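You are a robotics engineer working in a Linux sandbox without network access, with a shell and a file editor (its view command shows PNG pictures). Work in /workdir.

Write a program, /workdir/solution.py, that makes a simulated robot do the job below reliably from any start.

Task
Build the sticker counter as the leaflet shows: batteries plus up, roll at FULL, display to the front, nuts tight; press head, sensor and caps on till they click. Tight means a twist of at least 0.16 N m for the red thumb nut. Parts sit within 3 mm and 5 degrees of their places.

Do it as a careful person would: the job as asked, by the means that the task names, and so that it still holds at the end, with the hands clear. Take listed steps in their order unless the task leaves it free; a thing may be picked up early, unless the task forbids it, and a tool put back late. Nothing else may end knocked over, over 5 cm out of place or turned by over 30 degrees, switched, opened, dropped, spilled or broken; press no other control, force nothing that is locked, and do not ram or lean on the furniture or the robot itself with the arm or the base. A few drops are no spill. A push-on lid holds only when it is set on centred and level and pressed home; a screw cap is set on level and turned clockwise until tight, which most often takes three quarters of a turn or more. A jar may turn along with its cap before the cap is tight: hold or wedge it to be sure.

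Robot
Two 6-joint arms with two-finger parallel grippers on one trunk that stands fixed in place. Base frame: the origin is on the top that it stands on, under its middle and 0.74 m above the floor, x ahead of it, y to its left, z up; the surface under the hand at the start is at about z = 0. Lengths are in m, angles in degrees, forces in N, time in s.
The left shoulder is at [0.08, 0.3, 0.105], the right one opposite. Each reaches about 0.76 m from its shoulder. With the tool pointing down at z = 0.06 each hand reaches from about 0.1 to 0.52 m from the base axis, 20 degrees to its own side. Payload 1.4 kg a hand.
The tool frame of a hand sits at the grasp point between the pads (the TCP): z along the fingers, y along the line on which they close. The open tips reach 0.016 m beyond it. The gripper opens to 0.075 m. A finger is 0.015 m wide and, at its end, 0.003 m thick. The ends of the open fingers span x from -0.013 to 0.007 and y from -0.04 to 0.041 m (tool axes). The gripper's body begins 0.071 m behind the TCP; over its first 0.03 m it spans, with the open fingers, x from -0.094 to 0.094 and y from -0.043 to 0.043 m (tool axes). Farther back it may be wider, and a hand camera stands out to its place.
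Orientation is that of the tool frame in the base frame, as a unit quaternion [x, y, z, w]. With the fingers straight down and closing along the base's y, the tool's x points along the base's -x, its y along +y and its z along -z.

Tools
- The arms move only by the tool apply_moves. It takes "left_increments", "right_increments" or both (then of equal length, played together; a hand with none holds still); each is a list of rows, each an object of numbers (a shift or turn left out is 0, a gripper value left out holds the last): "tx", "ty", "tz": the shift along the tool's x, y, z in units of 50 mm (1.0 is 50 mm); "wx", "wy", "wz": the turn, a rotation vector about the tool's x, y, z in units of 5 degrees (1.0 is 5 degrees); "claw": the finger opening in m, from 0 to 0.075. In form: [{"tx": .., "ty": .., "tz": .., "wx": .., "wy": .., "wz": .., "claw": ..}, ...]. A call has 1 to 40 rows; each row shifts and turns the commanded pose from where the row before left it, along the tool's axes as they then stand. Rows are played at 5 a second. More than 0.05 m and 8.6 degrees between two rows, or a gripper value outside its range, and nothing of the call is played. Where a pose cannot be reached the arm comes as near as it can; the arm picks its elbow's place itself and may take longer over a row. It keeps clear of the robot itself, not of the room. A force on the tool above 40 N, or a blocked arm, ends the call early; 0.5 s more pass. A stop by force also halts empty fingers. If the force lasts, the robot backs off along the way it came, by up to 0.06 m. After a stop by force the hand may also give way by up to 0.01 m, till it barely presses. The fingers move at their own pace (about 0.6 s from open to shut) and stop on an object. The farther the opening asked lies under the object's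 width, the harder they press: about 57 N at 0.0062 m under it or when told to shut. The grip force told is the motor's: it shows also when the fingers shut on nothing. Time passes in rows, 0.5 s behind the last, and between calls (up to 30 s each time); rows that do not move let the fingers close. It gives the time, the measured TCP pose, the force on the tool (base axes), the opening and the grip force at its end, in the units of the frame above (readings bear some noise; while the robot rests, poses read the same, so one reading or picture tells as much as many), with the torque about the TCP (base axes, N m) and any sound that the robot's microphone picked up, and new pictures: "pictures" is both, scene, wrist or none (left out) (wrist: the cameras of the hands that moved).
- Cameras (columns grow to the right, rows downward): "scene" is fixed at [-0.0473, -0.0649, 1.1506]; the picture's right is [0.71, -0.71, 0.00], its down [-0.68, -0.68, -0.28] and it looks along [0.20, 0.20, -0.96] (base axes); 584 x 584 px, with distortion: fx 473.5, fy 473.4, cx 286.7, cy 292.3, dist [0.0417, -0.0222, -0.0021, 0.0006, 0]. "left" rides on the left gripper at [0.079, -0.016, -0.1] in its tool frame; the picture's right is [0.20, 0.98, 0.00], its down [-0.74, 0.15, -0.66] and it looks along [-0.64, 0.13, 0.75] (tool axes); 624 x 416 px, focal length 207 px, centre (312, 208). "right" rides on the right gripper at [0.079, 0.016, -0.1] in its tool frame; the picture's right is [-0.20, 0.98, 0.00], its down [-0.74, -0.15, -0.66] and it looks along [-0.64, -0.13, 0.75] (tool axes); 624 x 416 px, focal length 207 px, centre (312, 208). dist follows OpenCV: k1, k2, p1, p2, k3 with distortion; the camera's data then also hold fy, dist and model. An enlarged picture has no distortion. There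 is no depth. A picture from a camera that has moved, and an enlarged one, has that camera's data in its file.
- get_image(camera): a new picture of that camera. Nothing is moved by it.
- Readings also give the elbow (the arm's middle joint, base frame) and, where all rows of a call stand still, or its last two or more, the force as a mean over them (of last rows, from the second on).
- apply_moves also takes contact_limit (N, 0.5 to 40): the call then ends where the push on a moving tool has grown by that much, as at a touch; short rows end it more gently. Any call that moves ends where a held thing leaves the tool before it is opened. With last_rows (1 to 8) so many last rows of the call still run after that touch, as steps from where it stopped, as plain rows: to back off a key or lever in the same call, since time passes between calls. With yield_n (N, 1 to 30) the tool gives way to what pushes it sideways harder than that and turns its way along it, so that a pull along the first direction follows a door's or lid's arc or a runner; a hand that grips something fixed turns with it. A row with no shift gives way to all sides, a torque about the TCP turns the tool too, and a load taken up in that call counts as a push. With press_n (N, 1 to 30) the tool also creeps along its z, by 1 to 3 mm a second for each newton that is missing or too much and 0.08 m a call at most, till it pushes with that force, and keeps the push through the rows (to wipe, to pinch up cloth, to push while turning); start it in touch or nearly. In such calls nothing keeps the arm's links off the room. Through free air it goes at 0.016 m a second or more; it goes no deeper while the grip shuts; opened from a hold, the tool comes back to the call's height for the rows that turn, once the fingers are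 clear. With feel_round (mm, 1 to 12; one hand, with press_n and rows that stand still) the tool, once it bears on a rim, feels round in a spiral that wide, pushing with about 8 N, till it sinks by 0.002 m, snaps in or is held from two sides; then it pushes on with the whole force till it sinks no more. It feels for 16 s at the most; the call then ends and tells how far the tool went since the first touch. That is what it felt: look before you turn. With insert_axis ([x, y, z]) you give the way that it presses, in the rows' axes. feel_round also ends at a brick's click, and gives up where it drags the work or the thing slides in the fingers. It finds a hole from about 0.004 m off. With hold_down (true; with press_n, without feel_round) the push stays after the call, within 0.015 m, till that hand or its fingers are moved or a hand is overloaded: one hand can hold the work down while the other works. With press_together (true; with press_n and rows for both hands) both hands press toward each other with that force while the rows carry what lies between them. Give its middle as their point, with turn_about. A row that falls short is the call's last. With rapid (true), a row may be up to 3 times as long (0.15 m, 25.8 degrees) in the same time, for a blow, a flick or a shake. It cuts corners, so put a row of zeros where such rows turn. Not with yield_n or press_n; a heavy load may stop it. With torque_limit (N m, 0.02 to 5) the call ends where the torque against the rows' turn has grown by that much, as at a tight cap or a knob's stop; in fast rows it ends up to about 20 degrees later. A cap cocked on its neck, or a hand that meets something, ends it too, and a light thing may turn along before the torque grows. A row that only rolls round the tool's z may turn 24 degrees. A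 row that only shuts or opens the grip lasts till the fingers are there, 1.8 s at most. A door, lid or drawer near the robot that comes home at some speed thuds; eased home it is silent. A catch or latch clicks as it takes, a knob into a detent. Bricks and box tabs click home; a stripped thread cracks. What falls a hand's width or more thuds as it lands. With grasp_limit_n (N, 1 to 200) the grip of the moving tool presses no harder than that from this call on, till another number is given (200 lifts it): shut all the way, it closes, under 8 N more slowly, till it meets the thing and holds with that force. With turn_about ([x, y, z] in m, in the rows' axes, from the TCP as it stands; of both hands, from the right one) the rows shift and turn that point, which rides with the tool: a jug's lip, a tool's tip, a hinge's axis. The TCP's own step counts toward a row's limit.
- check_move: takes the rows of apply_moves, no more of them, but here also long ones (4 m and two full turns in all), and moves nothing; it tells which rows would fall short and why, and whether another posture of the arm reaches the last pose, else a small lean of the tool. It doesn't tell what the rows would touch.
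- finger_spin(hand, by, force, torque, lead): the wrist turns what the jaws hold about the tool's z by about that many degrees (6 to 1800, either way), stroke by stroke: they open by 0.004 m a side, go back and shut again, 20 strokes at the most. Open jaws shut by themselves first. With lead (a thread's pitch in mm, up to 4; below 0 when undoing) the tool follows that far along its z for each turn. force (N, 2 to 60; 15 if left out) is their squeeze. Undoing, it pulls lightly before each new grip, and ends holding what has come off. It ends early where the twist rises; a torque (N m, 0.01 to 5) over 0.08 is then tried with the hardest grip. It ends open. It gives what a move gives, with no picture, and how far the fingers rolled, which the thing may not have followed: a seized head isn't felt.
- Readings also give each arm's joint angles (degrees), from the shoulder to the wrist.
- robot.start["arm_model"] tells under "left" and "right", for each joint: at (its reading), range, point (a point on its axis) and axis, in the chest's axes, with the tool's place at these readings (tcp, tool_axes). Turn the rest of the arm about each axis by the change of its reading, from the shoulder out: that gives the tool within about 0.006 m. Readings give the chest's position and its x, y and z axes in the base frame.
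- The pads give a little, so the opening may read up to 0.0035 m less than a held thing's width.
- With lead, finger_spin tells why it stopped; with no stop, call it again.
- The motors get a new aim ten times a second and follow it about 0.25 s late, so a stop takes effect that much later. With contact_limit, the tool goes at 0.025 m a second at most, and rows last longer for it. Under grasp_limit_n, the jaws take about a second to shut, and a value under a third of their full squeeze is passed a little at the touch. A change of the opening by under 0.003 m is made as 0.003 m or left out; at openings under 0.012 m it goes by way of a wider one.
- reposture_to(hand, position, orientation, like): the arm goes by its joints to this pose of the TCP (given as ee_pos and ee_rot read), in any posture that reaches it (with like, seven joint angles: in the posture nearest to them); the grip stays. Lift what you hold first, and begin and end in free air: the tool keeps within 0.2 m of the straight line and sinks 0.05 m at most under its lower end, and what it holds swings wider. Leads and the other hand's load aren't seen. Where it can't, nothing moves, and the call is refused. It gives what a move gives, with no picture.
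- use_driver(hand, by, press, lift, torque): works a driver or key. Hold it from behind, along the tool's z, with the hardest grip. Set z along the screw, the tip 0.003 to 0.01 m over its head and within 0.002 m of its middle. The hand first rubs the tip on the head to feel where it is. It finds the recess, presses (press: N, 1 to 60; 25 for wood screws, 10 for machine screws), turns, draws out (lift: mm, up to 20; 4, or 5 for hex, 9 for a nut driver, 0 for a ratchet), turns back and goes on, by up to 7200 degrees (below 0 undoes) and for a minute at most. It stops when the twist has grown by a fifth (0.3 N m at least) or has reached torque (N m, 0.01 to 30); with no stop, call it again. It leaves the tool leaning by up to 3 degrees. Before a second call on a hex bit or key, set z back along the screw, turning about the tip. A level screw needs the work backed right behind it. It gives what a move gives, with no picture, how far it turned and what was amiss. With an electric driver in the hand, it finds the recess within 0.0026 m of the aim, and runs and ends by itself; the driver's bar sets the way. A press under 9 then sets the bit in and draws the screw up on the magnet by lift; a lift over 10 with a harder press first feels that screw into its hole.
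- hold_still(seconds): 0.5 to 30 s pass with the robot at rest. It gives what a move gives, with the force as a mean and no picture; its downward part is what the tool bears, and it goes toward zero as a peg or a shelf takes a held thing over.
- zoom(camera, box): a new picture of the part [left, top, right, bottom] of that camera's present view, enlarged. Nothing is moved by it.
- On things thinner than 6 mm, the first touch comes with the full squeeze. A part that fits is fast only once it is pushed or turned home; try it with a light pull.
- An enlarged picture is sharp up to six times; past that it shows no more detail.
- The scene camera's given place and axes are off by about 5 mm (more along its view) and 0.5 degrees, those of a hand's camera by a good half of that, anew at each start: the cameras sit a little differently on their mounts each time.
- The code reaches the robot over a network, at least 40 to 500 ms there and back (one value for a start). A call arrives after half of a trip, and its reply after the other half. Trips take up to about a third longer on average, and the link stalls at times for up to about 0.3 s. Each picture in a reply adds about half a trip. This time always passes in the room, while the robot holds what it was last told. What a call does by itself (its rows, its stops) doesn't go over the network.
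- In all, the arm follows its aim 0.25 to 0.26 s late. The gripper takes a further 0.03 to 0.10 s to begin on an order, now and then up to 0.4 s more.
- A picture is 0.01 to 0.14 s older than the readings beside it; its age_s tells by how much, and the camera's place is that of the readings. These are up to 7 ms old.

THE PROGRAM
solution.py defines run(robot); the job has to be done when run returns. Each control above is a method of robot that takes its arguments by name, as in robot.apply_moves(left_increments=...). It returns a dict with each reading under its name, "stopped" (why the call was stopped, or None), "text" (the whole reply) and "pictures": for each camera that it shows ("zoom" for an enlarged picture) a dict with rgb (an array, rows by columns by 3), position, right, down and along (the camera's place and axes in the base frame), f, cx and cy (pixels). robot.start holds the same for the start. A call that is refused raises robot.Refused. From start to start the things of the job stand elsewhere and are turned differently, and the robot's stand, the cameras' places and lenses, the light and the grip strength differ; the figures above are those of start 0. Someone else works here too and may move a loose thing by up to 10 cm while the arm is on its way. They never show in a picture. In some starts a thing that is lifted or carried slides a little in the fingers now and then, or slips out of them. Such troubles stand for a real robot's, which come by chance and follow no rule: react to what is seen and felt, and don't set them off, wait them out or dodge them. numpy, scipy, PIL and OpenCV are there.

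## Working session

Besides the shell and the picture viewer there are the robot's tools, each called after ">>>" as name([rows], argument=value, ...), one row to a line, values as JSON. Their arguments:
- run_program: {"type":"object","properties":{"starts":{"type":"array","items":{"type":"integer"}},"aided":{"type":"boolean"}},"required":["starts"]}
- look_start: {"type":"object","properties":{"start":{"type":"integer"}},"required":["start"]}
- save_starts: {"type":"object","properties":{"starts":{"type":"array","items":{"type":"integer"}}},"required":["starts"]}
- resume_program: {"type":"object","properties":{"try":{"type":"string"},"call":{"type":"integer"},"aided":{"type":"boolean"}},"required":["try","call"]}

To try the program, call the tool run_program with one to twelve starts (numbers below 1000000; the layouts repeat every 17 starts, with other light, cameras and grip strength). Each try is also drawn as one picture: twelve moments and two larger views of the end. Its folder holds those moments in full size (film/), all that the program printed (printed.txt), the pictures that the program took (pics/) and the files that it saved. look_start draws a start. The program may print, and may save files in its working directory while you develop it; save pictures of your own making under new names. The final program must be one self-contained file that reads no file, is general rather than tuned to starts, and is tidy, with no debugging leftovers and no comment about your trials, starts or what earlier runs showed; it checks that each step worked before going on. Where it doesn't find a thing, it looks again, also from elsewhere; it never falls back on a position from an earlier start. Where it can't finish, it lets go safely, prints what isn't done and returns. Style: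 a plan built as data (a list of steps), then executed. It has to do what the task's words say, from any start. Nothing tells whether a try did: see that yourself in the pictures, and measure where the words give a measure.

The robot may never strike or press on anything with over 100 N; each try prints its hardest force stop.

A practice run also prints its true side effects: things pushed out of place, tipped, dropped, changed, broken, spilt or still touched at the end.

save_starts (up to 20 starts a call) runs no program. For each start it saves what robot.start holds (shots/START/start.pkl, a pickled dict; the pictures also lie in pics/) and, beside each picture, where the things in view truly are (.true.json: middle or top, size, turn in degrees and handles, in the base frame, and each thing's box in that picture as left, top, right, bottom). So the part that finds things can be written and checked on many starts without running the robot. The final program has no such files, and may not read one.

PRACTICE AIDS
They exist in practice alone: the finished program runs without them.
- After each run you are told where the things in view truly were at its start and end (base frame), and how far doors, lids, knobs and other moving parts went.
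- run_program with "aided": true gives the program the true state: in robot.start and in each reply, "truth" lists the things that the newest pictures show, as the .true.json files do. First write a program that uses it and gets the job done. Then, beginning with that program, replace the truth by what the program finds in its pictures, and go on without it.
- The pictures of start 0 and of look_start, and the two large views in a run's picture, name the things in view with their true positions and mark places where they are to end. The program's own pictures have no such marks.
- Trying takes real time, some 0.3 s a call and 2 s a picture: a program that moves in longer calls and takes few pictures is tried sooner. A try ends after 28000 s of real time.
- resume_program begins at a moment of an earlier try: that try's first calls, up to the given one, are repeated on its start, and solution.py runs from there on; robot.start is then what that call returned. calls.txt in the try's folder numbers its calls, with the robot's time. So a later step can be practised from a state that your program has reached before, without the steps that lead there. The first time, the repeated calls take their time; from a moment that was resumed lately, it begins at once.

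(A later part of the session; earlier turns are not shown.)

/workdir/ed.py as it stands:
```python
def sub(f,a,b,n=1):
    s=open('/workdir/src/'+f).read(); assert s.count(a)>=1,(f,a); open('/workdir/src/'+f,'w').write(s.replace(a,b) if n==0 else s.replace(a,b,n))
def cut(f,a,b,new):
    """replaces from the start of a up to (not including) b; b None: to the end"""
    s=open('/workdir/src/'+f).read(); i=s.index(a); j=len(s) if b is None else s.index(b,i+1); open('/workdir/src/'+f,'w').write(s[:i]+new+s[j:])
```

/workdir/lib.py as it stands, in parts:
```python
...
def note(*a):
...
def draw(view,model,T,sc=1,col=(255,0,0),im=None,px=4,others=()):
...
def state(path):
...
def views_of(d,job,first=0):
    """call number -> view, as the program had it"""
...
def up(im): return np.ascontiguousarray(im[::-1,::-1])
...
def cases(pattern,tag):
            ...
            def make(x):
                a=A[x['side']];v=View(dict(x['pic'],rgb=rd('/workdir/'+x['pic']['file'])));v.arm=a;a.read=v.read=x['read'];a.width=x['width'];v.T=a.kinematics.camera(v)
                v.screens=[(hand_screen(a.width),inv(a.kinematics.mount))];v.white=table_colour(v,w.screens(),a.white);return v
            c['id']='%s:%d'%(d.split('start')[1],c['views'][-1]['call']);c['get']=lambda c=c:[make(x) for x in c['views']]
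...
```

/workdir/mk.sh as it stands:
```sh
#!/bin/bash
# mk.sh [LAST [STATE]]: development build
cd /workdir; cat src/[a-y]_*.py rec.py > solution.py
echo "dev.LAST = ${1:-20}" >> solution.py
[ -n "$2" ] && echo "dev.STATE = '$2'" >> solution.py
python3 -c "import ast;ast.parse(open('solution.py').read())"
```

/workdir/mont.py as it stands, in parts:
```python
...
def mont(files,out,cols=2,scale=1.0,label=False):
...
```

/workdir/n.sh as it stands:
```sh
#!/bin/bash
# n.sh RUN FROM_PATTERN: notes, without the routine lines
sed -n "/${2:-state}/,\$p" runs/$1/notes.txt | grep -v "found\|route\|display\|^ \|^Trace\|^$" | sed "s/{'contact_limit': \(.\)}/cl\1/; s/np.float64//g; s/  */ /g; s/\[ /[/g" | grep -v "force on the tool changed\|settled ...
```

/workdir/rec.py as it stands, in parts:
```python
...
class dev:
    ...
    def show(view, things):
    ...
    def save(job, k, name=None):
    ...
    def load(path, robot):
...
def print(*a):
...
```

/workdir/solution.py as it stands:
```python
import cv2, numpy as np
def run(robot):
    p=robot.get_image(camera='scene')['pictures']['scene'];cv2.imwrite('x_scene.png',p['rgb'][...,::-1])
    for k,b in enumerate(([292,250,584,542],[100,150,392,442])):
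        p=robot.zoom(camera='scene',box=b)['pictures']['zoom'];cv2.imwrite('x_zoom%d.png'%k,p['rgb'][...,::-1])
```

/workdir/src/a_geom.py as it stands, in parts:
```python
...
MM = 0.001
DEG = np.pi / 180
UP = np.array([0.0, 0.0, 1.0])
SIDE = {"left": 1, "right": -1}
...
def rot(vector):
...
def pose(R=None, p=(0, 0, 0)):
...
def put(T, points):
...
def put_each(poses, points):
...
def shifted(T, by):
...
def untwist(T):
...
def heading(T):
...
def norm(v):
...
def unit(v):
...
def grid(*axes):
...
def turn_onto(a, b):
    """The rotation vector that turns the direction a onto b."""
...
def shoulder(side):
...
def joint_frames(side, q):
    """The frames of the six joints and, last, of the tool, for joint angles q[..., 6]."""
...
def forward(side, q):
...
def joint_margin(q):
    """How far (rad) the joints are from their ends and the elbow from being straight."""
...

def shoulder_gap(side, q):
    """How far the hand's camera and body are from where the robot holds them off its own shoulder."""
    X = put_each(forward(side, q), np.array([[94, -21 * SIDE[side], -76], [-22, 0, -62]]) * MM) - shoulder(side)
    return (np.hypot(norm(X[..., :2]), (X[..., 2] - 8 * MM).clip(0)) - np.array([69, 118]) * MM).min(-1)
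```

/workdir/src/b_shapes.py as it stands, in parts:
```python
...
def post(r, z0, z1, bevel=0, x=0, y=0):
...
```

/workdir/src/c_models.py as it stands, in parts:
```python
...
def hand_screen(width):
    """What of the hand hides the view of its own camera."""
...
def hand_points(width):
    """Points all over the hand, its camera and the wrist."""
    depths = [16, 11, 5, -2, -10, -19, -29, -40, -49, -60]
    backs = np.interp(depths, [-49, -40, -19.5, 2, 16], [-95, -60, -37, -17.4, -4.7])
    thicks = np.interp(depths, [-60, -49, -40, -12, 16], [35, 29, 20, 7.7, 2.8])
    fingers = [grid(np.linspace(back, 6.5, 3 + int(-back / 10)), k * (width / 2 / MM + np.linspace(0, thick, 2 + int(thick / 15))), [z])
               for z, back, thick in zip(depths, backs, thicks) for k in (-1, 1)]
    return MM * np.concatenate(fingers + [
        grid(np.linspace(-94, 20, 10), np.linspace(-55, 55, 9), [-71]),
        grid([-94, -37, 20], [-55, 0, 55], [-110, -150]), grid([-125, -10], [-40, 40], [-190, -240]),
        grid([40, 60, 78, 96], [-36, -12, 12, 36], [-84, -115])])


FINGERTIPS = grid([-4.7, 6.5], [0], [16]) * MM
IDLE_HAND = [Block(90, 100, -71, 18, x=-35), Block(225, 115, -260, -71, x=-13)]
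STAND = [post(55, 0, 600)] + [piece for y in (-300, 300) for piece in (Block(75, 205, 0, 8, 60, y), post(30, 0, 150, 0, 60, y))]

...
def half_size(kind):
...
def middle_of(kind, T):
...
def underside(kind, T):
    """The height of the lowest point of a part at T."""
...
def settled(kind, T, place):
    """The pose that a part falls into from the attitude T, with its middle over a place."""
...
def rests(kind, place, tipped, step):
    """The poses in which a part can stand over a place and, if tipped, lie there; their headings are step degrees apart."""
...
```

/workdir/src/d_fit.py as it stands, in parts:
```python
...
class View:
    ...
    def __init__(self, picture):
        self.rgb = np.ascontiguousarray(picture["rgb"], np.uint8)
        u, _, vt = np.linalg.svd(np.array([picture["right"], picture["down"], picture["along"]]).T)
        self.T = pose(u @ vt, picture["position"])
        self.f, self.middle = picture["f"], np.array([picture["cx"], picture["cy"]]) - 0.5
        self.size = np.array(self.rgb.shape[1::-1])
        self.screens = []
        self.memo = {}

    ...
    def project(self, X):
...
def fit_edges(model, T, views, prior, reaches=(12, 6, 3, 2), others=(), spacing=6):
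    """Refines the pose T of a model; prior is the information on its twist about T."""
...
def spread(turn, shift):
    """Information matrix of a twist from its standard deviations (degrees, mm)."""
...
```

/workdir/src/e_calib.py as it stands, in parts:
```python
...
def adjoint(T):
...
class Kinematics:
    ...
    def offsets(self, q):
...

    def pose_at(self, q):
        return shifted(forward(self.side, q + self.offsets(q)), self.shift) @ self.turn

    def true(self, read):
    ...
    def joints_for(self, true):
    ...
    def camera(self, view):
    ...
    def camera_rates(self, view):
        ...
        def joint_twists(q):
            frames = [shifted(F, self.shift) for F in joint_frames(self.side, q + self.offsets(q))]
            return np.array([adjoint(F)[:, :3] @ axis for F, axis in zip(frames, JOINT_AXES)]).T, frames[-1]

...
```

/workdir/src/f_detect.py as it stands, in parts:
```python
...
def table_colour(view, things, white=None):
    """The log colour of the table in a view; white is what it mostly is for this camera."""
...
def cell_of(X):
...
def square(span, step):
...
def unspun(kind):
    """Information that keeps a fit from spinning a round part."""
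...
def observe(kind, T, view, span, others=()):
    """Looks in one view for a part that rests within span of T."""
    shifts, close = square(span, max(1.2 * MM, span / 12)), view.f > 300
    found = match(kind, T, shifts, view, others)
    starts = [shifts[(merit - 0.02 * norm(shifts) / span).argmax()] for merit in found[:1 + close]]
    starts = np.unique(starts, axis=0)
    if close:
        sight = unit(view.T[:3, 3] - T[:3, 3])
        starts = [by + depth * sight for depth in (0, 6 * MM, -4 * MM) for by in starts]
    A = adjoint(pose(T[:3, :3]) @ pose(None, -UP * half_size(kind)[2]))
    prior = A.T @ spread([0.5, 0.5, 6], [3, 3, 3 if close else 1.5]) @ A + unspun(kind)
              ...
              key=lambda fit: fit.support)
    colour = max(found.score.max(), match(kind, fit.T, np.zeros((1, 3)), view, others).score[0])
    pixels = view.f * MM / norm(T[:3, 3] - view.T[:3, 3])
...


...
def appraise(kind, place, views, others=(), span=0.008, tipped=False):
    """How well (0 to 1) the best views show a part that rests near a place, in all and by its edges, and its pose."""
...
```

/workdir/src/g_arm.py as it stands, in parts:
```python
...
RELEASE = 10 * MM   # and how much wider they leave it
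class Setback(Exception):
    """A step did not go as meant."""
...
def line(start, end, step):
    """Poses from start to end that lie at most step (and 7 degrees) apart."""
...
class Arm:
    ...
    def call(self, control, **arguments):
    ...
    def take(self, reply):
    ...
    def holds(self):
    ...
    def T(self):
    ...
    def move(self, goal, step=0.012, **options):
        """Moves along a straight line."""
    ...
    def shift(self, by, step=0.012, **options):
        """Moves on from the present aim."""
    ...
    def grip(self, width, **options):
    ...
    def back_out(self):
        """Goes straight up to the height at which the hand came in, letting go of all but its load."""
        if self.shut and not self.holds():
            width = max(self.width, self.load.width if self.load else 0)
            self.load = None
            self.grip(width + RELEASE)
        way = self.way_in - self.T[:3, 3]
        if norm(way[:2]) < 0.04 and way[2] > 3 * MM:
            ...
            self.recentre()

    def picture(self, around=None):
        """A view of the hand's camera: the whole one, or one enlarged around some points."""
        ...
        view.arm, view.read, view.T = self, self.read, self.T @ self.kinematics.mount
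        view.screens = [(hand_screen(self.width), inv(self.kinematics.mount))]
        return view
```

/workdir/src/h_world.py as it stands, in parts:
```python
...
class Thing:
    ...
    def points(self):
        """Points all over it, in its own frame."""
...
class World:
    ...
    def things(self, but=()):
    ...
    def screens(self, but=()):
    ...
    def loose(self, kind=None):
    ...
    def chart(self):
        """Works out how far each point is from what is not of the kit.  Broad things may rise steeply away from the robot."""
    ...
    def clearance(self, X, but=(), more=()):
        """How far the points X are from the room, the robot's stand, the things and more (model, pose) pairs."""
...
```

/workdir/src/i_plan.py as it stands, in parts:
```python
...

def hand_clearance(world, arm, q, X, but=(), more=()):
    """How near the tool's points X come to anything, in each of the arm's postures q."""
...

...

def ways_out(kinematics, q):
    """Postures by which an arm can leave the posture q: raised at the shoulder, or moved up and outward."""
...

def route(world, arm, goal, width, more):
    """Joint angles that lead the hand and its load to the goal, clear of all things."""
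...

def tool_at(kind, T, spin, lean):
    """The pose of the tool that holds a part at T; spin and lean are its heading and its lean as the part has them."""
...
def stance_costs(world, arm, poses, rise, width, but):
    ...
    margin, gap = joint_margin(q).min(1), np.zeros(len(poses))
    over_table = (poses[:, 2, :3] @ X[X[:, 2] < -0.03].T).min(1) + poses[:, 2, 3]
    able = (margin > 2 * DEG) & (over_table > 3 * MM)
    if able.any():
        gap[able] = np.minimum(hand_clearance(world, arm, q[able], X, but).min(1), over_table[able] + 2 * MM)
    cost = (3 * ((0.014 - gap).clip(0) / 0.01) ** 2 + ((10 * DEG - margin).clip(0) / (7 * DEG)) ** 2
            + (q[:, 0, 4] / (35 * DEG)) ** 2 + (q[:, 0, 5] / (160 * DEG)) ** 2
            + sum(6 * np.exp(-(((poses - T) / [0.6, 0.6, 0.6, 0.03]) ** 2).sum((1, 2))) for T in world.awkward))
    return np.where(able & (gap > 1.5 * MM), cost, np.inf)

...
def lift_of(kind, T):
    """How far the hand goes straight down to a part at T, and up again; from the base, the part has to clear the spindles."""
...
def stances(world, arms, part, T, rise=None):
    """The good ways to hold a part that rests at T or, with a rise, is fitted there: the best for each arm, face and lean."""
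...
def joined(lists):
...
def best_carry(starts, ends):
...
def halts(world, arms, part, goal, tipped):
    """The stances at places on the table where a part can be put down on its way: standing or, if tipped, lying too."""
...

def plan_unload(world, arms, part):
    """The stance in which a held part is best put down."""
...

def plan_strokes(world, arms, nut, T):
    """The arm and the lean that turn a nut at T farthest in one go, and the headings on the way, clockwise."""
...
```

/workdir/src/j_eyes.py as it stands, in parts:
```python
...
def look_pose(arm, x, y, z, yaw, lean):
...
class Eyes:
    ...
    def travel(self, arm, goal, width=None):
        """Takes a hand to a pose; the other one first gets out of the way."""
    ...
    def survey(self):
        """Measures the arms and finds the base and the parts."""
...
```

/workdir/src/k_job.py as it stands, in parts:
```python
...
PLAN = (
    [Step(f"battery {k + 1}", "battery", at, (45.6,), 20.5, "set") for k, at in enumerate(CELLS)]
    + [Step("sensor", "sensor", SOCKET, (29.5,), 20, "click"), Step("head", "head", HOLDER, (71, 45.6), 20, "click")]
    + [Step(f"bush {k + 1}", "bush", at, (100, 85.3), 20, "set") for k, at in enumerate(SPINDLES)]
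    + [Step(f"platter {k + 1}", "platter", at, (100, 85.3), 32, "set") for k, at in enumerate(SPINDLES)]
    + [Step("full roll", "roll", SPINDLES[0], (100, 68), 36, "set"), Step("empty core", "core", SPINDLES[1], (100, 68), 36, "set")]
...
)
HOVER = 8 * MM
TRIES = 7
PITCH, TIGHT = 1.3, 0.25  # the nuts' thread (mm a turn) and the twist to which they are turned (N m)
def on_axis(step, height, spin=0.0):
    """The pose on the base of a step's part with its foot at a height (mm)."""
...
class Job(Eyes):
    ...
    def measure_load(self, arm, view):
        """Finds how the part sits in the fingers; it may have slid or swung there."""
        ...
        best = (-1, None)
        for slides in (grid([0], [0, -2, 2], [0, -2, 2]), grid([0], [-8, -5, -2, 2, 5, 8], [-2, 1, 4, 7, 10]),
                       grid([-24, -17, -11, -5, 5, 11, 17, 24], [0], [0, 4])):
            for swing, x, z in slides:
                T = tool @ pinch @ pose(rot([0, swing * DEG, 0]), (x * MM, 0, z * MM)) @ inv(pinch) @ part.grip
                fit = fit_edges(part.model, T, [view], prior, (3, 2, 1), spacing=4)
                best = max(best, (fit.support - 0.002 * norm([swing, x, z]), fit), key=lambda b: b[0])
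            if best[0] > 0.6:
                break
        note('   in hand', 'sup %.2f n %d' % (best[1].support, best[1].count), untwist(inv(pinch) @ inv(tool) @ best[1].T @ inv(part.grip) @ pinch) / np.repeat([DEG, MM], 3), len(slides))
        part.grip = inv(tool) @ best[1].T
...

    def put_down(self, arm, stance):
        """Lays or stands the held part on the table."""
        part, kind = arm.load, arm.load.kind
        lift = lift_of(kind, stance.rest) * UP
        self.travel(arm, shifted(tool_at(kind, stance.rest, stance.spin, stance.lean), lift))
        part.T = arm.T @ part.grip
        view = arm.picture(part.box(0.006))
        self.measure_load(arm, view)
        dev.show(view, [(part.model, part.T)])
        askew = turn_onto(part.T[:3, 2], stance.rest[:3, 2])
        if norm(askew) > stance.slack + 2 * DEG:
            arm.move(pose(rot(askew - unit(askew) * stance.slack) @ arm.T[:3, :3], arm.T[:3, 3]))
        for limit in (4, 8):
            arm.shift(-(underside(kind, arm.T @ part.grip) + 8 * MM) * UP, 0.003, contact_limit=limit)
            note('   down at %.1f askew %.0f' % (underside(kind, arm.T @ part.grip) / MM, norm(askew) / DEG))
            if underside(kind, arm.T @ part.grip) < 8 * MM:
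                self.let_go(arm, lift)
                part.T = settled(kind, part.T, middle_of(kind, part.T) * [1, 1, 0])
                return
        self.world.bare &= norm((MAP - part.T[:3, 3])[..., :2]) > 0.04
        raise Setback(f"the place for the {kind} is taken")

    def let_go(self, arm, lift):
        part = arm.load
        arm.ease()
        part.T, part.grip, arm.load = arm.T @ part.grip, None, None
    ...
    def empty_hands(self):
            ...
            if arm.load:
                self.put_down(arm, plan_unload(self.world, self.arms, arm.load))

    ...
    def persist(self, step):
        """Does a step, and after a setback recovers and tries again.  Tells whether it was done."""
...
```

View /workdir/v/a.png

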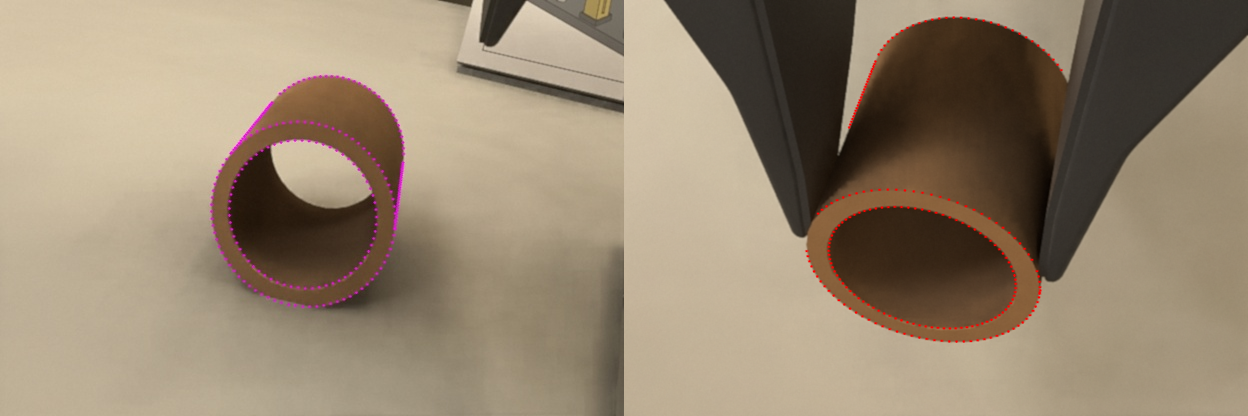

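```bash
cd /workdir && python3 - <<'E'
from ed import *
cut('a_geom.py','def shoulder_gap',None,'''def body_gap(side, q):
    """How far the hand's camera and body are from where the robot holds them off its own shoulder, and a drawn-back
    elbow from swinging out beyond the arm's foot, where a wall may stand."""
    frames = joint_frames(side, q)
    X = put_each(frames[-1], np.array([[94, -21 * SIDE[side], -76], [-22, 0, -62]]) * MM) - shoulder(side)
    hand = (np.hypot(norm(X[..., :2]), (X[..., 2] - 8 * MM).clip(0)) - np.array([69, 118]) * MM).min(-1)
    return np.minimum(hand, np.where(q[..., 1] < 0, 0.375 - SIDE[side] * frames[2][..., 1, 3], 1))
''')
sub('c_models.py','''    """Points all over the hand, its camera and the wrist."""''','''    """Points all over the hand and its camera."""''')
sub('c_models.py',''', grid([-125, -10], [-40, 40], [-190, -240]),''',',')
sub('c_models.py','''FINGERTIPS =''','''WRIST = MM * np.r_[grid(np.linspace(40, 108, 5), np.linspace(-34, 34, 5), [100]),  # in the frame of the fourth joint
                   grid([-35, 38, 110], [-45, 45], [-45, 50])]
FINGERTIPS =''')
sub('c_models.py','STAND = [post(55, 0, 600)] +','STAND = [post(55, 0, 80), post(42, 80, 600)] +')
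sub('e_calib.py','''    def pose_at(self, q):
        return shifted(forward(self.side, q + self.offsets(q)), self.shift) @ self.turn
''','''    def frames(self, q):
        return [shifted(F, self.shift) for F in joint_frames(self.side, q + self.offsets(q))]

    def pose_at(self, q):
        return self.frames(q)[-1] @ self.turn
''')
sub('e_calib.py','frames = [shifted(F, self.shift) for F in joint_frames(self.side, q + self.offsets(q))]\n            return np','frames = self.frames(q)\n            return np')
cut('i_plan.py','def hand_clearance','def ways_out','''def arm_clearance(world, arm, q, X, but=(), more=(), low=0.0):
    """How near the wrist and the tool's points X come to anything in each posture q; the fingertips may go lower by low."""
    frames = arm.kinematics.frames(q)
    P = np.concatenate([put_each(frames[-1] @ arm.kinematics.turn, X), put_each(frames[3], WRIST)], -2)
    over_table = P[..., 2] + np.r_[low * (X[:, 2] > -0.03), np.zeros(len(WRIST))]
    return np.minimum(np.minimum(world.clearance(P, but, more), over_table).min(-1), body_gap(arm.side, q))


def can_stand(world, arm, T, gap):
    q = arm.kinematics.joints_for(T)
    return joint_margin(q) > 0 and arm_clearance(world, arm, q, hand_points(0)) > gap


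''')
cut('i_plan.py','def route','def tool_at','''def detours(kinematics, start, end):
    """Series of postures that an arm can pass between two, the plainest first."""
    leave, come = ways_out(kinematics, start), ways_out(kinematics, end)
    folded = np.r_[(start[0] + end[0]) / 2, np.array([-15, 105, 65, 0, 0]) * DEG]
    for middle in ([], [folded]):
        for a, b in ((0, 0), (1, 1), (2, 2), (0, 2), (2, 0), (3, 3), (1, 3), (3, 1), (4, 4), (5, 5), (6, 2), (2, 6), (6, 6), (7, 7)):
            yield [leave[a], *middle, come[b]]
    dice = np.random.default_rng(0)
    for a, b in dice.integers(len(leave), size=(150, 2)):
        middle = leave[a] + dice.random(6) * (come[b] - leave[a]) + dice.normal(0, 10 * DEG, 6)
        if joint_margin(middle) > 0:
            yield [leave[a], middle, come[b]]


def route(world, arm, goal, width, more):
    """Joint angles that lead the hand and its load to the goal, clear of all things."""
    start, end = arm.kinematics.joints_for(arm.T), arm.kinematics.joints_for(goal)
    X = np.r_[hand_points(max(width, arm.width)), put(arm.load.grip, arm.load.points()) if arm.load else np.zeros((0, 3))]
    best = (np.inf, 1, None)
    for k, stops in enumerate(detours(arm.kinematics, start, end) if joint_margin(end) > 0 else ()):
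        legs = [np.linspace(p, q, 1 + int(np.ceil(abs(q - p).max() / (2 * DEG))))[1:] for p, q in zip([start, *stops], [*stops, end])]
        joints = np.concatenate([[start], *legs])
        gone = np.r_[0, np.cumsum(norm(np.diff(forward(arm.side, joints)[:, :3, 3], axis=0)))]
        for stride in (5, 1):
            some = np.r_[0:len(joints) - 1:stride, -1]
            gap = arm_clearance(world, arm, joints[some], X, more=more)
            need = np.minimum(0.025, np.minimum(gap[0] + 0.2 * gone, gap[-1] + 0.2 * (gone[-1] - gone)) - 0.002)[some]
            danger = max(min(gap[0], gap[-1], 0.005) - gap.min() - 0.002, 0)
            lack = (need - gap).max() + 0.1 * (danger > 0) + danger
            if lack >= best[0]:
                break
        else:
            best = (lack, danger, joints)
        if best[0] <= 0.0001 * k:
            break
    note('   route', k, 'short %.1f ends %.1f %.1f' % (best[0] / MM, gap[0] / MM, gap[-1] / MM))
    if best[1] > 0:
        world.awkward.append(goal)
        raise Setback("there is no clear way")
    return best[2]


''')
sub('i_plan.py','''    over_table = (poses[:, 2, :3] @ X[X[:, 2] < -0.03].T).min(1) + poses[:, 2, 3]
    able = (margin > 2 * DEG) & (over_table > 3 * MM)
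    if able.any():
        gap[able] = np.minimum(hand_clearance(world, arm, q[able], X, but).min(1), over_table[able] + 2 * MM)
''','''    able = (margin > 2 * DEG) & (put_each(poses, X)[..., 2].min(1) > 0)
    if able.any():
        gap[able] = arm_clearance(world, arm, q[able], X, but, low=FAR).min(1)
''')
sub('i_plan.py','(((poses - T) / [0.6, 0.6, 0.6, 0.03]) ** 2)','(((poses - T)[:, :2] / [0.5, 0.5, 0.5, 0.03]) ** 2)')
sub('i_plan.py','''able & (gap > 1.5 * MM)''','''gap > 1.5 * MM''')
cut('i_plan.py','def plan_unload','def plan_strokes','''def plan_unload(world, arms, arm):
    """The stance in which a held part is best put down, which may be where it was picked up."""
    part = arm.load
    held = joined([[part.stance]])
    held.lean = np.arctan2(-part.grip[0, 2], -part.grip[2, 2])
    for tipped in (False, True):
        ends = joined([stances(world, arms, part, part.stance.rest), *halts(world, arms, part, world.base.T, tipped)])
        ends.cost += 15 * norm(ends.rest[:, :2, 3] - arm.T[:2, 3])
        best = best_carry(held, ends)
        if np.isfinite(best.cost):
            return best.end
    raise Setback(f"there is no place to put the {part.kind} down")


''')
sub('k_job.py','plan_unload(self.world, self.arms, arm.load)','plan_unload(self.world, self.arms, arm)')
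sub('g_arm.py','''        if self.shut and not self.holds():
            width = max(self.width, self.load.width if self.load else 0)
            self.load = None
            self.grip(width + RELEASE)
''','''        if not self.holds():
            width, self.load = max(self.width, self.load.width if self.load else 0), None
            if self.shut:
                self.grip(width + RELEASE)
''')
sub('k_job.py','''grid([-24, -17, -11, -5, 5, 11, 17, 24], [0], [0, 4])):''','''grid(np.arange(-24, 25, 7), [0], [0, 4]), grid(np.arange(-90, 91, 9), [-5, 0, 5], [0, 4, 8])):''')
sub('k_job.py','fit.support - 0.002 * norm([swing, x, z])','fit.support - 0.002 * norm([min(abs(swing), 30), x, z])')
sub('k_job.py','''            if best[0] > 0.6:
                break
''','''            if best[0] > (0.6 if len(slides) < 16 or len(slides) > 20 else 0.45):
                break
''')
cut('k_job.py','    def put_down','    def let_go','''    def put_down(self, arm, stance):
        """Lays or stands the held part where a stance has it."""
        part, kind = arm.load, arm.load.kind
        lift, floor = lift_of(kind, stance.rest) * UP, underside(kind, stance.rest)
        self.travel(arm, shifted(tool_at(kind, stance.rest, stance.spin, stance.lean), lift))
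        part.T = arm.T @ part.grip
        view = arm.picture(part.box(0.006))
        self.measure_load(arm, view)
        dev.show(view, [(part.model, part.T)])
        askew = turn_onto(part.T[:3, 2], stance.rest[:3, 2])
        if norm(askew) > stance.slack + 12 * DEG:
            raise Setback(f"the {kind} has swung in the fingers")
        if norm(askew) > stance.slack + 2 * DEG:
            arm.move(pose(rot(askew - unit(askew) * stance.slack) @ arm.T[:3, :3], arm.T[:3, 3]))
        for limit in (4, 8):
            arm.shift((floor - 8 * MM - underside(kind, arm.T @ part.grip)) * UP, 0.003, contact_limit=limit)
            note('   down at %.1f askew %.0f' % (underside(kind, arm.T @ part.grip) / MM, norm(askew) / DEG))
            if underside(kind, arm.T @ part.grip) < floor + 8 * MM:
                self.let_go(arm, lift)
                part.T = settled(kind, part.T, np.r_[middle_of(kind, part.T)[:2], floor])
                return
        self.world.bare &= norm((MAP - part.T[:3, 3])[..., :2]) > 0.04
        raise Setback(f"the place for the {kind} is taken")

''')
E
python3 st.py 019 hand,hsup,base,psup; python3 st.py 017 hand
```

```text
battery pecks 11121221 hsup 0.62/0.66/0.73/0.75 hand 0.74/0.76/0.78/0.84 base 0.65/0.67/0.7/0.73 psup 0.69/0.74/0.76/0.8
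sensor pecks 1112 hsup 0.65/0.65/0.66/0.76 hand 0.61/0.63/0.7/0.76 base 0.66/0.66/0.69/0.74 psup 0.6/0.63/0.7/0.74
head pecks 2111 hsup 0.63/0.64/0.68/0.72 hand 0.67/0.69/0.72/0.8 base 0.71/0.71/0.73/0.77 psup 0.72/0.73/0.76/0.81
bush pecks 11111111 hsup 0.65/0.66/0.69/0.77 hand 0.7/0.73/0.75/0.81 base 0.66/0.68/0.7/0.73 psup 0.62/0.62/0.64/0.69
platter pecks 11110111 hsup 0.66/0.66/0.7/0.73 hand 0.62/0.64/0.69/0.72 base 0.61/0.64/0.67/0.75 psup 0.65/0.65/0.67/0.73
roll pecks 1111 hsup 0.75/0.75/0.77/0.8 hand 0.71/0.74/0.78/0.79 base 0.65/0.67/0.7/0.73 psup 0.78/0.79/0.81/0.84
core pecks 1111 hsup 0.75/0.76/0.79/0.83 hand 0.34/0.61/0.63/0.69 base 0.58/0.61/0.62/0.65 psup 0.71/0.72/0.74/0.79
flange pecks 11110011 hsup 0.03/0.66/0.68/0.75 hand 0.59/0.65/0.68/0.73 base 0.63/0.65/0.67/0.72 psup 0.71/0.72/0.74/0.78
nut pecks 111111 hsup 0.47/0.47/0.53/0.57 hand 0.43/0.45/0.47/0.58 base 0.55/0.58/0.61/0.65 psup 0.44/0.46/0.48/0.55
roller pecks 212112111 hsup 0.62/0.64/0.66/0.68 hand 0.69/0.72/0.74/0.79 base 0.56/0.6/0.63/0.66 psup 0.67/0.71/0.76/0.78
cap pecks 211121111 hsup 0.66/0.67/0.67/0.79 hand 0.52/0.58/0.64/0.73 base 0.52/0.56/0.59/0.67 psup 0.6/0.61/0.64/0.75
ok pecks 000 
battery pecks 12101e21221113232440 hand 0.38/0.73/0.77/0.85
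sensor pecks 1121111111 hand 0.6/0.63/0.68/0.77
head pecks 1111102111 hand 0.73/0.75/0.76/0.82
bush pecks 1110110111111111111 hand 0.69/0.76/0.78/0.83
platter pecks 11111110011101111 hand 0.63/0.63/0.68/0.73
roll pecks 1111111 hand 0.7/0.76/0.77/0.8
core pecks 1111111 hand 0.61/0.65/0.67/0.73
flange pecks 11111111111111 hand 0.56/0.65/0.7/0.77
nut pecks 11216234113121 hand 0.39/0.43/0.51/0.57
roller pecks 111111141120110200111 hand 0.53/0.68/0.74/0.78
cap pecks 111113111111111211112 hand 0.5/0.56/0.63/0.75
```

```bash
cd /workdir && python3 - <<'E'
from ed import *
cut('k_job.py','        for slides in (grid','            for swing, x, z','''        for slides, enough in SLIDES:
''')
sub('k_job.py','''if best[0] > (0.6 if len(slides) < 16 or len(slides) > 20 else 0.45):''','''if best[0] > enough:''')
sub('k_job.py','''HOVER = 8 * MM
''','''# Ever wider guesses at how a part has moved in the fingers (degrees about their line, mm along the tool's x and z),
# and the fit that is good enough to stop at.
SLIDES = [(grid([0], [0, -2, 2], [0, -2, 2]), 0.6), (grid([0], [-8, -5, -2, 2, 5, 8], [-2, 1, 4, 7, 10]), 0.6),
          (grid(np.arange(-24, 25, 7), [0], [0, 4]), 0.42), (grid(np.arange(-90, 91, 9), [-5, 0, 5], [0, 4, 8]), 0)]
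HOVER = 8 * MM
''')
sub('k_job.py','lift, floor = lift_of(kind, stance.rest) * UP, underside(kind, stance.rest)','lift = lift_of(kind, stance.rest) * UP')
sub('k_job.py','(floor - 8 * MM - underside(kind, arm.T @ part.grip)) * UP','-(underside(kind, arm.T @ part.grip) + 8 * MM) * UP')
sub('k_job.py','< floor + 8 * MM','< 8 * MM')
sub('k_job.py','np.r_[middle_of(kind, part.T)[:2], floor]','middle_of(kind, part.T) * [1, 1, 0]')
sub('k_job.py','Lays or stands the held part where a stance has it.','Lays or stands the held part on the table.')
sub('i_plan.py','''    part = arm.load
    held = joined([[part.stance]])
''','''    part, origin = arm.load, arm.load.stance.rest
    back = [stances(world, arms, part, origin)] if underside(part.kind, origin) < 0.01 and world.bare[cell_of(origin[:3, 3])] else []
    held = joined([[part.stance]])
''')
sub('i_plan.py','joined([stances(world, arms, part, part.stance.rest), *halts(world, arms, part, world.base.T, tipped)])','joined(back + halts(world, arms, part, world.base.T, tipped))')
cut('f_detect.py','    starts = np.unique(starts, axis=0)','    colour = max','''    starts, middle = np.unique(starts, axis=0), middle_of(kind, T)
    if close:
        starts = [by + depth * unit(view.T[:3, 3] - middle) for depth in (0, 6 * MM, -4 * MM) for by in starts]
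    turns = np.array([0, -8, 8, -16, 16] if close and (kind in BOXES or abs(T[2, 2]) < 0.5) else [0]) * DEG
    A = adjoint(pose(T[:3, :3]) @ pose(None, -UP * half_size(kind)[2]))
    prior = A.T @ spread([0.5, 0.5, 6], [3, 3, 3 if close else 1.5]) @ A + unspun(kind)
    fit = Fit(T, prior, -1, 0)
    for turn in turns:
        if fit.support < 0.6:
            fit = max([fit] + [fit_edges(KINDS[kind].model, pose(rot(UP * turn), middle + by) @ shifted(T, -middle), [view], prior,
                                         (4, 2, 1) if close else (1, 1), others, 3) for by in starts], key=lambda fit: fit.support)
''')
E
cat > t.py <<'E'
from lib import *
import time
d='runs/019_start0';job=state(d+'/state32.pkl');w=job.world;w.chart()
V,log=views_of(d,job,370)
w.parts=[p for p in w.parts if p.kind!='core']
for c in (379,419,428,471):
    v=V[c];v.white=table_colour(v,w.screens(),v.arm.white);t=time.time()
    g=appraise('core',np.array([.358,.318,0]),[v],w.screens(),.015,True);print(c,g[:2],g.T[:3,2],time.time()-t)
job=state('runs/019_start24/state31.pkl');w=job.world;w.chart()
arm=job.arms[1];part=arm.load;step=PLAN[6]
goal=w.base.T@on_axis(step,step.seat)
G=shifted(tool_at('platter',goal,75*DEG,0),(68*MM+HOVER)*UP);t=time.time()
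J=route(w,arm,G,0,[(IDLE_HAND,job.arms[0].T)]);print(len(J),time.time()-t);t=time.time()
print(plan_unload(w,job.arms,arm),time.time()-t)
job=state('runs/017_start18/state00.pkl');w=job.world;w.chart()
b=min(w.loose('bush'),key=lambda p:abs(p.T[1,3]-.33))
for s in stances(w,job.arms,b,b.T): print(s.cost,s.arm,(s.spin+heading(b.T))/DEG,s.lean/DEG)
for a in job.arms:
    for l in LOOKS+[PARK]: print('%.0f'%(body_gap(a.side,a.kinematics.joints_for(look_pose(a,*l)))/MM),end=' ')
E
python3 t.py
```

```text
379 (np.float64(0.24718652252858309), np.float64(0.1986852461918965)) [0.88 0.47 0.  ] 0.5274600982666016
419 (np.float64(0.2536175070454003), np.float64(0.21304971109250626)) [ 0.89  0.45 -0.  ] 0.5336513519287109
428 (np.float64(0.24500346994092795), np.float64(0.20248947942155346)) [ 0.89  0.47 -0.  ] 0.4611344337463379
471 (np.float64(0.974144039816183), np.float64(0.8041851452679212)) [-0.97 -0.26  0.  ] 0.5965151786804199
   route 28 short 0.0 ends 5.8 5.5
51 0.6799325942993164
(0.18055061751307805, 1, 0, 0.2617993877991494, 0.0, 0.3490658503988659, [[0.9999999999999996, -2.3123578980440213e-08, 1.5678354369204146e-19, 0.12619228828046258], [2.3123578947463308e-08, 0.9999999999999996, 5.321612731194662e-19, 0.1340373818177767], [5.510887629590122e-19, -1.1332559864558323e-18, 0.9999999999999999, 3.469446951953614e-18], [0.0, 0.0, 0.0, 1.0]]) 10.902139663696289
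2.334549436591948 0 75.0000211965636 -15.000000000000009
3.079290779779976 0 45.00002119656359 -24.999999999999996
1.6681328982898322 0 45.00002119656359 -31.000000000000004
4.018314599492 0 -59.999978803436406 -35.00000000000001
3.526675269742481 1 90.0000211965636 47.0
82 87 133 193 188 77 159 49 58 82 86 134 195 190 77 160 48 57 
```

```bash
cd /workdir && cat > t.py <<'E'
from lib import *
d='runs/019_start0';job=state(d+'/state32.pkl');w=job.world;w.chart()
V,log=views_of(d,job,370)
w.parts=[p for p in w.parts if p.kind!='core'];ims=[];m=KINDS['core'].model
for c in (379,428):
    v=V[c];v.white=table_colour(v,w.screens(),v.arm.white)
    g=appraise('core',np.array([.358,.318,0]),[v],w.screens(),.015,True)
    res=[]
    for T in rests('core',np.array([.358,.318,0]),True,10):
        for by in square(.006,.006):
            f=fit_edges(m,shifted(T,by),[v],spread([5,5,.01],5),(8,4,2,1),spacing=4);res.append((f.support,f.T))
    s,T=max(res,key=lambda r:r[0]);print(v.f,s,middle_of('core',T)/MM,T[:3,2],middle_of('core',g.T)/MM)
    u=v.project(np.array([.358,.318,.016])).astype(int)
    for TT in (g.T,T): ims.append(up(draw(v,m,TT,3)[max(0,3*u[1]-200):3*u[1]+200,3*u[0]-200:3*u[0]+200]))
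mont(ims,'v/a.png',4,1)
E
python3 t.py
```

```text
272.2 0.7410596169356258 [359.23 316.54  14.72] [0.97 0.25 0.  ] [357.52 318.48  16.  ]
269.3 0.7581446980783596 [358.92 316.88  14.79] [0.97 0.25 0.01] [357.53 318.14  16.  ]
```

View /workdir/v/a.png

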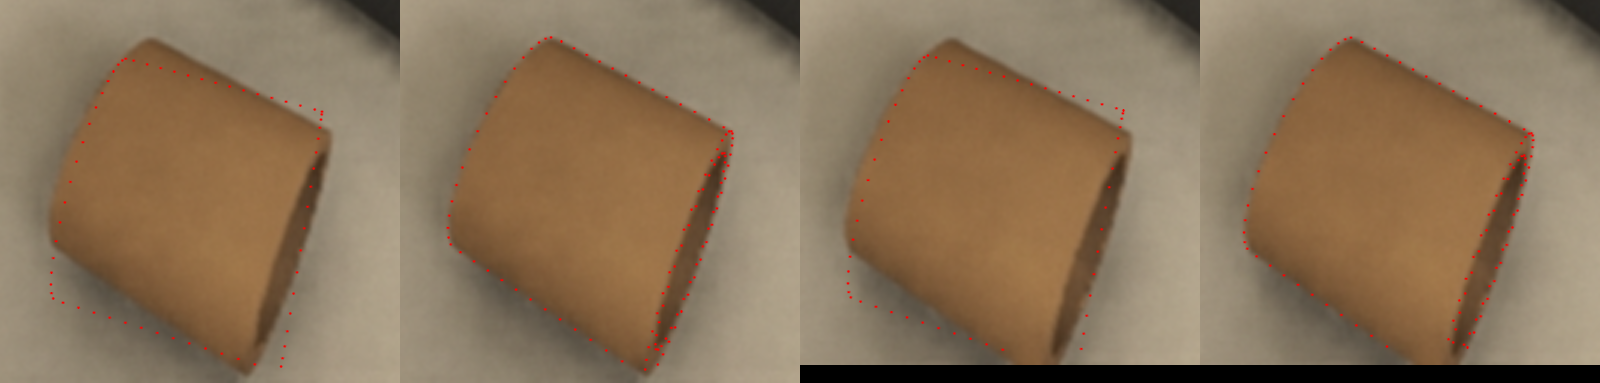

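```bash
cd /workdir && python3 - <<'E'
from ed import *
sub('f_detect.py','view.f > 300','view.enlarged')
sub('d_fit.py','''        self.screens = []
''','''        self.screens, self.enlarged = [], False
''')
sub('g_arm.py','''        view.screens = [(hand_screen(self.width), inv(self.kinematics.mount))]''','''        view.screens, view.enlarged = [(hand_screen(self.width), inv(self.kinematics.mount))], around is not None''')
s=open('lib.py').read().replace("v.tool=","v.enlarged=n=='zoom';v.tool=").replace("v.white=table_colour(v,w.screens(),a.white);return v","v.enlarged=v.f>230;v.white=table_colour(v,w.screens(),a.white);return v");open('lib.py','w').write(s)
E
cat > t.py <<'E'
from lib import *
import time
d='runs/019_start0';job=state(d+'/state32.pkl');w=job.world;w.chart()
V,log=views_of(d,job,370)
w.parts=[p for p in w.parts if p.kind!='core']
for c in (379,419,428,471):
    v=V[c];v.white=table_colour(v,w.screens(),v.arm.white);t=time.time()
    g=appraise('core',np.array([.358,.318,0]),[v],w.screens(),.015,True);print(c,g[:2],g.T[:3,2],time.time()-t)
E
python3 t.py; W=170 ./n.sh 019_start3 "FLANGE 1" | head -12; W=170 ./n.sh 019_start3 "NUT 1" | sed '/NUT 2/q' | grep -v "torque_limit.: 0.25} *F" | head -60; grep -h "look at\|inspect" runs/019_start{18,24}/notes.txt | head -30 | sed 's/  */ /g'
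```

```text
379 (np.float64(0.7828908675914784), np.float64(0.7387102254232022)) [ 0.97  0.26 -0.  ] 1.0835413932800293
419 (np.float64(0.7025231951065593), np.float64(0.7072348079402989)) [0.97 0.26 0.  ] 1.1768913269042969
428 (np.float64(0.7864717503078509), np.float64(0.7508870917994473)) [0.97 0.26 0.  ] 1.1067492961883545
471 (np.float64(0.974144039816183), np.float64(0.8041851452679212)) [-0.97 -0.26  0.  ] 0.9807000160217285
[331] FLANGE 1
[331] direct 8.6 19 17
[331] chosen 5.4 right f0 15 15 right f0 75 15 [170. 90. 0.] [0. 0. 1.]
[334] hover 0 sup 0.68 [2.1 0.4 -0.3] [-0.1 0.2 0. ]
[339] gripped 22.7 F [0.6 -1.1 -1.3]
[343] in hand sup 0.59 n 235 [0. -0.1 -0. -2. 0.1 -1.5] 16
[344] down at 2.5 askew 1
[346] direct 2.2 28 17
[346] chosen 2.2 left f0 -120 0 left f0 75 0 [356.5 203.7 70. ] [0. 0. 1.]
[349] hover 0 sup 0.03 [-0.3 7.1 -3.7] [-0. 0. -0.]
[349] PRINT flange 1: the flange is not where it was
[349] SETBACK the flange is not where it was []
[413] NUT 1
[413] direct 2.5 14 16
[413] chosen 2.5 left f0 -105 0 left f0 90 0 [355.6 206.8 85. ] [0. 0. 1.]
[416] hover 0 sup 0.47 [2.5 -1.4 1.5] [0. 0.6 -0. ]
[420] gripped 26.2 F [0.5 -0.1 -0.2]
[424] in hand sup 0.46 n 278 [-0.1 0.5 -0. 0.2 -0.2 0.5] 16
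[424] base sup 0.61 n 676 [-0.3 -0.1 -0.4 1.9 -0.5 -0. ]
[427] in hand sup 0.45 n 278 [-0.1 0.2 -0. 0. -0. 0. ] 16
[427] base sup 0.63 n 674 [-0.1 -0.3 -0.4 2.3 0. 0.3]
[427] over 102.1 [-0.4 -0.3] tilt [0.4 0.4] F [0.3 0.5 -0.6] w 26.2
[428] stopped at 95.0 [0.2 -0.1] tilt [0.2 0.3] F [-0.1 0.7 1. ] w 26.2
[431] placed sup 0.48 n 293 col 0.73 [-0. -0.9 9.8]
[431] strokes left 0 [184.3 -39.7]
[434] base sup 0.65 n 1297 [-0.2 0. -0.1 -0.9 -0.1 -0.1]
[439] stroke 28 w 25.9 [0.6 -0.7 -0.7] [1.9 -1.6 3. ]
[444] stroke 28 w 26.2 [0.8 -0.2 -0.1] [-0.1 -2.2 4.5]
[448] stroke 28 w 26.6 [0.6 -0.3 -0.7] [-0.6 -0.7 4. ]
[453] stroke 28 w 26.6 [0.8 -0.4 -0.5] [-1.4 -0.7 3.1]
[457] stroke 28 w 26.2 [0.7 -0.3 -0.5] [-0.5 -1. 4. ]
[461] stroke 28 w 25.6 [0.4 -0.3 -0.7] [0.1 -1.4 3.6]
[465] stroke 28 w 26.2 [0.8 -0.4 -1.1] [-1.8 -1.2 0.9]
[469] stroke 28 w 26.6 [0.7 -0.3 -1.2] [0.4 -2.6 4.2]
[473] stroke 28 w 26.6 [0.6 -0.5 -1.3] [0.8 -2.2 1. ]
[477] left {'torque_limit': 0.25} stopped in row 20 (left hand): the torque grew by the amount asked; the commanded pose is now the measured one F [-0.3 1.8 0.4]
[477] stroke 19 w 26.6 [0.8 -0.6 -1.4] [-0.3 1.8 0.4]
[482] left {'torque_limit': 0.25} stopped in row 3 (left hand): the torque grew by the amount asked; the commanded pose is now the measured one F [0.6 -0.5 1.5]
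[482] stroke 0 w 26.2 [0.8 -0.4 0.4] [0.6 -0.5 1.5]
[487] base sup 0.63 n 1304 [-0.3 0. 0.1 0.3 -0.4 0. ]
[487] placed sup 0.44 n 219 col 0.63 [0.2 -0.5 2.7]
[487] NUT 2
[42] look at [500.4 -43. 27. ] left
[46] inspect sensor [500.4 -43. 27. ] 0.53 -> 0.78 sup 0.76 [ 4.3 -0. 0. ] [-0. -0. 1.]
[46] look at [147.4 416.3 17. ] left
[49] inspect core [147.4 416.3 17. ] 0.56 -> 0.79 sup 0.84 [-1.1 3. 0. ] [0. 0. 1.]
[49] look at [154.6 329.7 6. ] left
[52] inspect bush [154.6 329.7 6. ] 0.49 -> 0.91 sup 0.71 [-0.2 1.5 0. ] [ 0. -0. 1.]
[332] look at [206.7 420.2 20. ] left
[335] look at [206.7 420.2 20. ] left
[338] look at [206.7 420.2 20. ] left
[341] look at [159.2 431.6 17. ] left
[344] inspect core [159.2 431.6 17. ] 0.43 -> 0.78 sup 0.84 [-0.5 -1.4 0. ] [ 0. -0. 1.]
[40] look at [468.3 157. 6.5] left
[44] inspect nut [468.3 157. 6.5] 0.61 -> 0.54 sup 0.46 [ 1. -3.2 0. ] [0. 0. 1.]
[44] look at [ 424.5 -366.2 40. ] right
```

```bash
cd /workdir && python3 - <<'E'
from lib import *
np.set_printoptions(precision=0)
for d in sorted(glob.glob('/workdir/runs/0*')):
    if not os.path.exists(d+'/rec.pkl'): continue
    st,log=load(d,False);last={};n_g=0
    for i,(n,kw,r) in enumerate(log):
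        if isinstance(r,str) or n!='apply_moves': continue
        s='right' if 'right_increments' in kw else 'left'
        if 'grasp_limit_n' in kw: last[s]=(r['t'],np.array(r[s+'_ee_pos']),r[s+'_width'],kw['grasp_limit_n']);n_g+=1
        if 'left the tool' in (r['stopped'] or '') and s in last:
            print(d[-12:],i+1,'grip#',n_g,'w',last[s][2],last[s][3],'dt %.1f'%(r['t']-last[s][0]),(np.array(r[s+'_ee_pos'])-last[s][1])/MM,r['stopped'][:20],len(kw[s+'_increments']),r.get('heard'))
E
```

```text
s/009_start0 101 grip# 3 w 0.0132 30 dt 6.6 [-113.  253.   37.] stopped in row 23 (r 23 thud
s/012_start3 116 grip# 4 w 0.0253 60 dt 6.2 [-35. 146. 110.] stopped in row 20 (l 27 None
/017_start21 180 grip# 6 w 0.0261 30 dt 13.2 [-17. -62.  38.] stopped in row 10 (l 10 None
/017_start26 177 grip# 5 w 0.0267 30 dt 2.4 [ 1.  1. 40.] stopped in row 1 (ri 16 None
s/019_start0 319 grip# 11 w 0.0564 25 dt 2.6 [ -1. -22.  80.] stopped in row 3 (le 16 None
s/019_start0 366 grip# 13 w 0.0303 12 dt 3.2 [ 21. -25. 100.] stopped in row 4 (le 22 None
/019_start18 330 grip# 13 w 0.0306 12 dt 3.2 [61. -0. 69.] stopped in row 5 (le 36 None
```

```bash
cd /workdir && cat > x3.py <<'E'
# drops every part once, at a random moment of its first carry
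CHAINS = [[0, 1, 2, 3], [4, 6, 8, 10, 5, 9], [14, 17, 15, 18, 12], [2, 3, 0, 14]]
_dice = None; _armed = [False]
_follow = Arm.follow
def follow(self, joints, step, **options):
    if self.load is None or not _armed[0]: return _follow(self, joints, step, **options)
    _armed[0] = False
    aims, poses = [self.aim], forward(self.side, joints)
    for T, after in itertools.zip_longest(poses, poses[1:]):
        if after is None or len(line(aims[-1], after, step)) > 1: aims += line(aims[-1], T, step)
    n = int(_dice.integers(2, len(aims)))
    aims = aims[:n + 3]
    rows = [dict(zip(ROW_NAMES, (untwist(inv(a) @ b) / ROW_UNITS).tolist())) for a, b in zip(aims, aims[1:])][:40]
    rows[max(0, len(rows) - 3)]['claw'] = min(.075, self.width + .012)
    self.take(self.call('apply_moves', **{self.side + '_increments': rows})); self.aim = self.read
    self.stopped = 'left the tool'
    raise Setback('DROPPED')
Arm.follow = follow
def _run(robot):
    global _dice
    h = int(sum(robot.start['left_ee_pos'] + robot.start['right_ee_pos']) * 1e4 + .5); _dice = np.random.default_rng(h)
    job = Job(robot); job.survey(); dev.save(job, 0); failed = []
    job.tighten = lambda step: None
    for k in CHAINS[h % 4]:
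        step = PLAN[k]
        if k == 9: step = step._replace(seat=20, gates=(100,))
        if k == 12: step = step._replace(gates=(100,))
        note(step.name.upper()); _armed[0] = True
        if k == 9: PLAN_.append(step)
        if not job.persist(step): failed.append(step.name); job.leave()
        if len(_LOG) > 800: break
    job.leave(); dev.save(job, 20); print('FAILED', failed) if failed else print('ALL OK')
PLAN_ = PLAN
E
./mk.sh && cat x3.py >> solution.py && python3 -c "import ast;ast.parse(open('solution.py').read())"
```

```text
(no output)
```

```bash
cd /workdir && sed -i 's/seat=20, gates=(100,)/seat=32, gates=(100,)/' x3.py && ./mk.sh && cat x3.py >> solution.py
```

```text
(no output)
```

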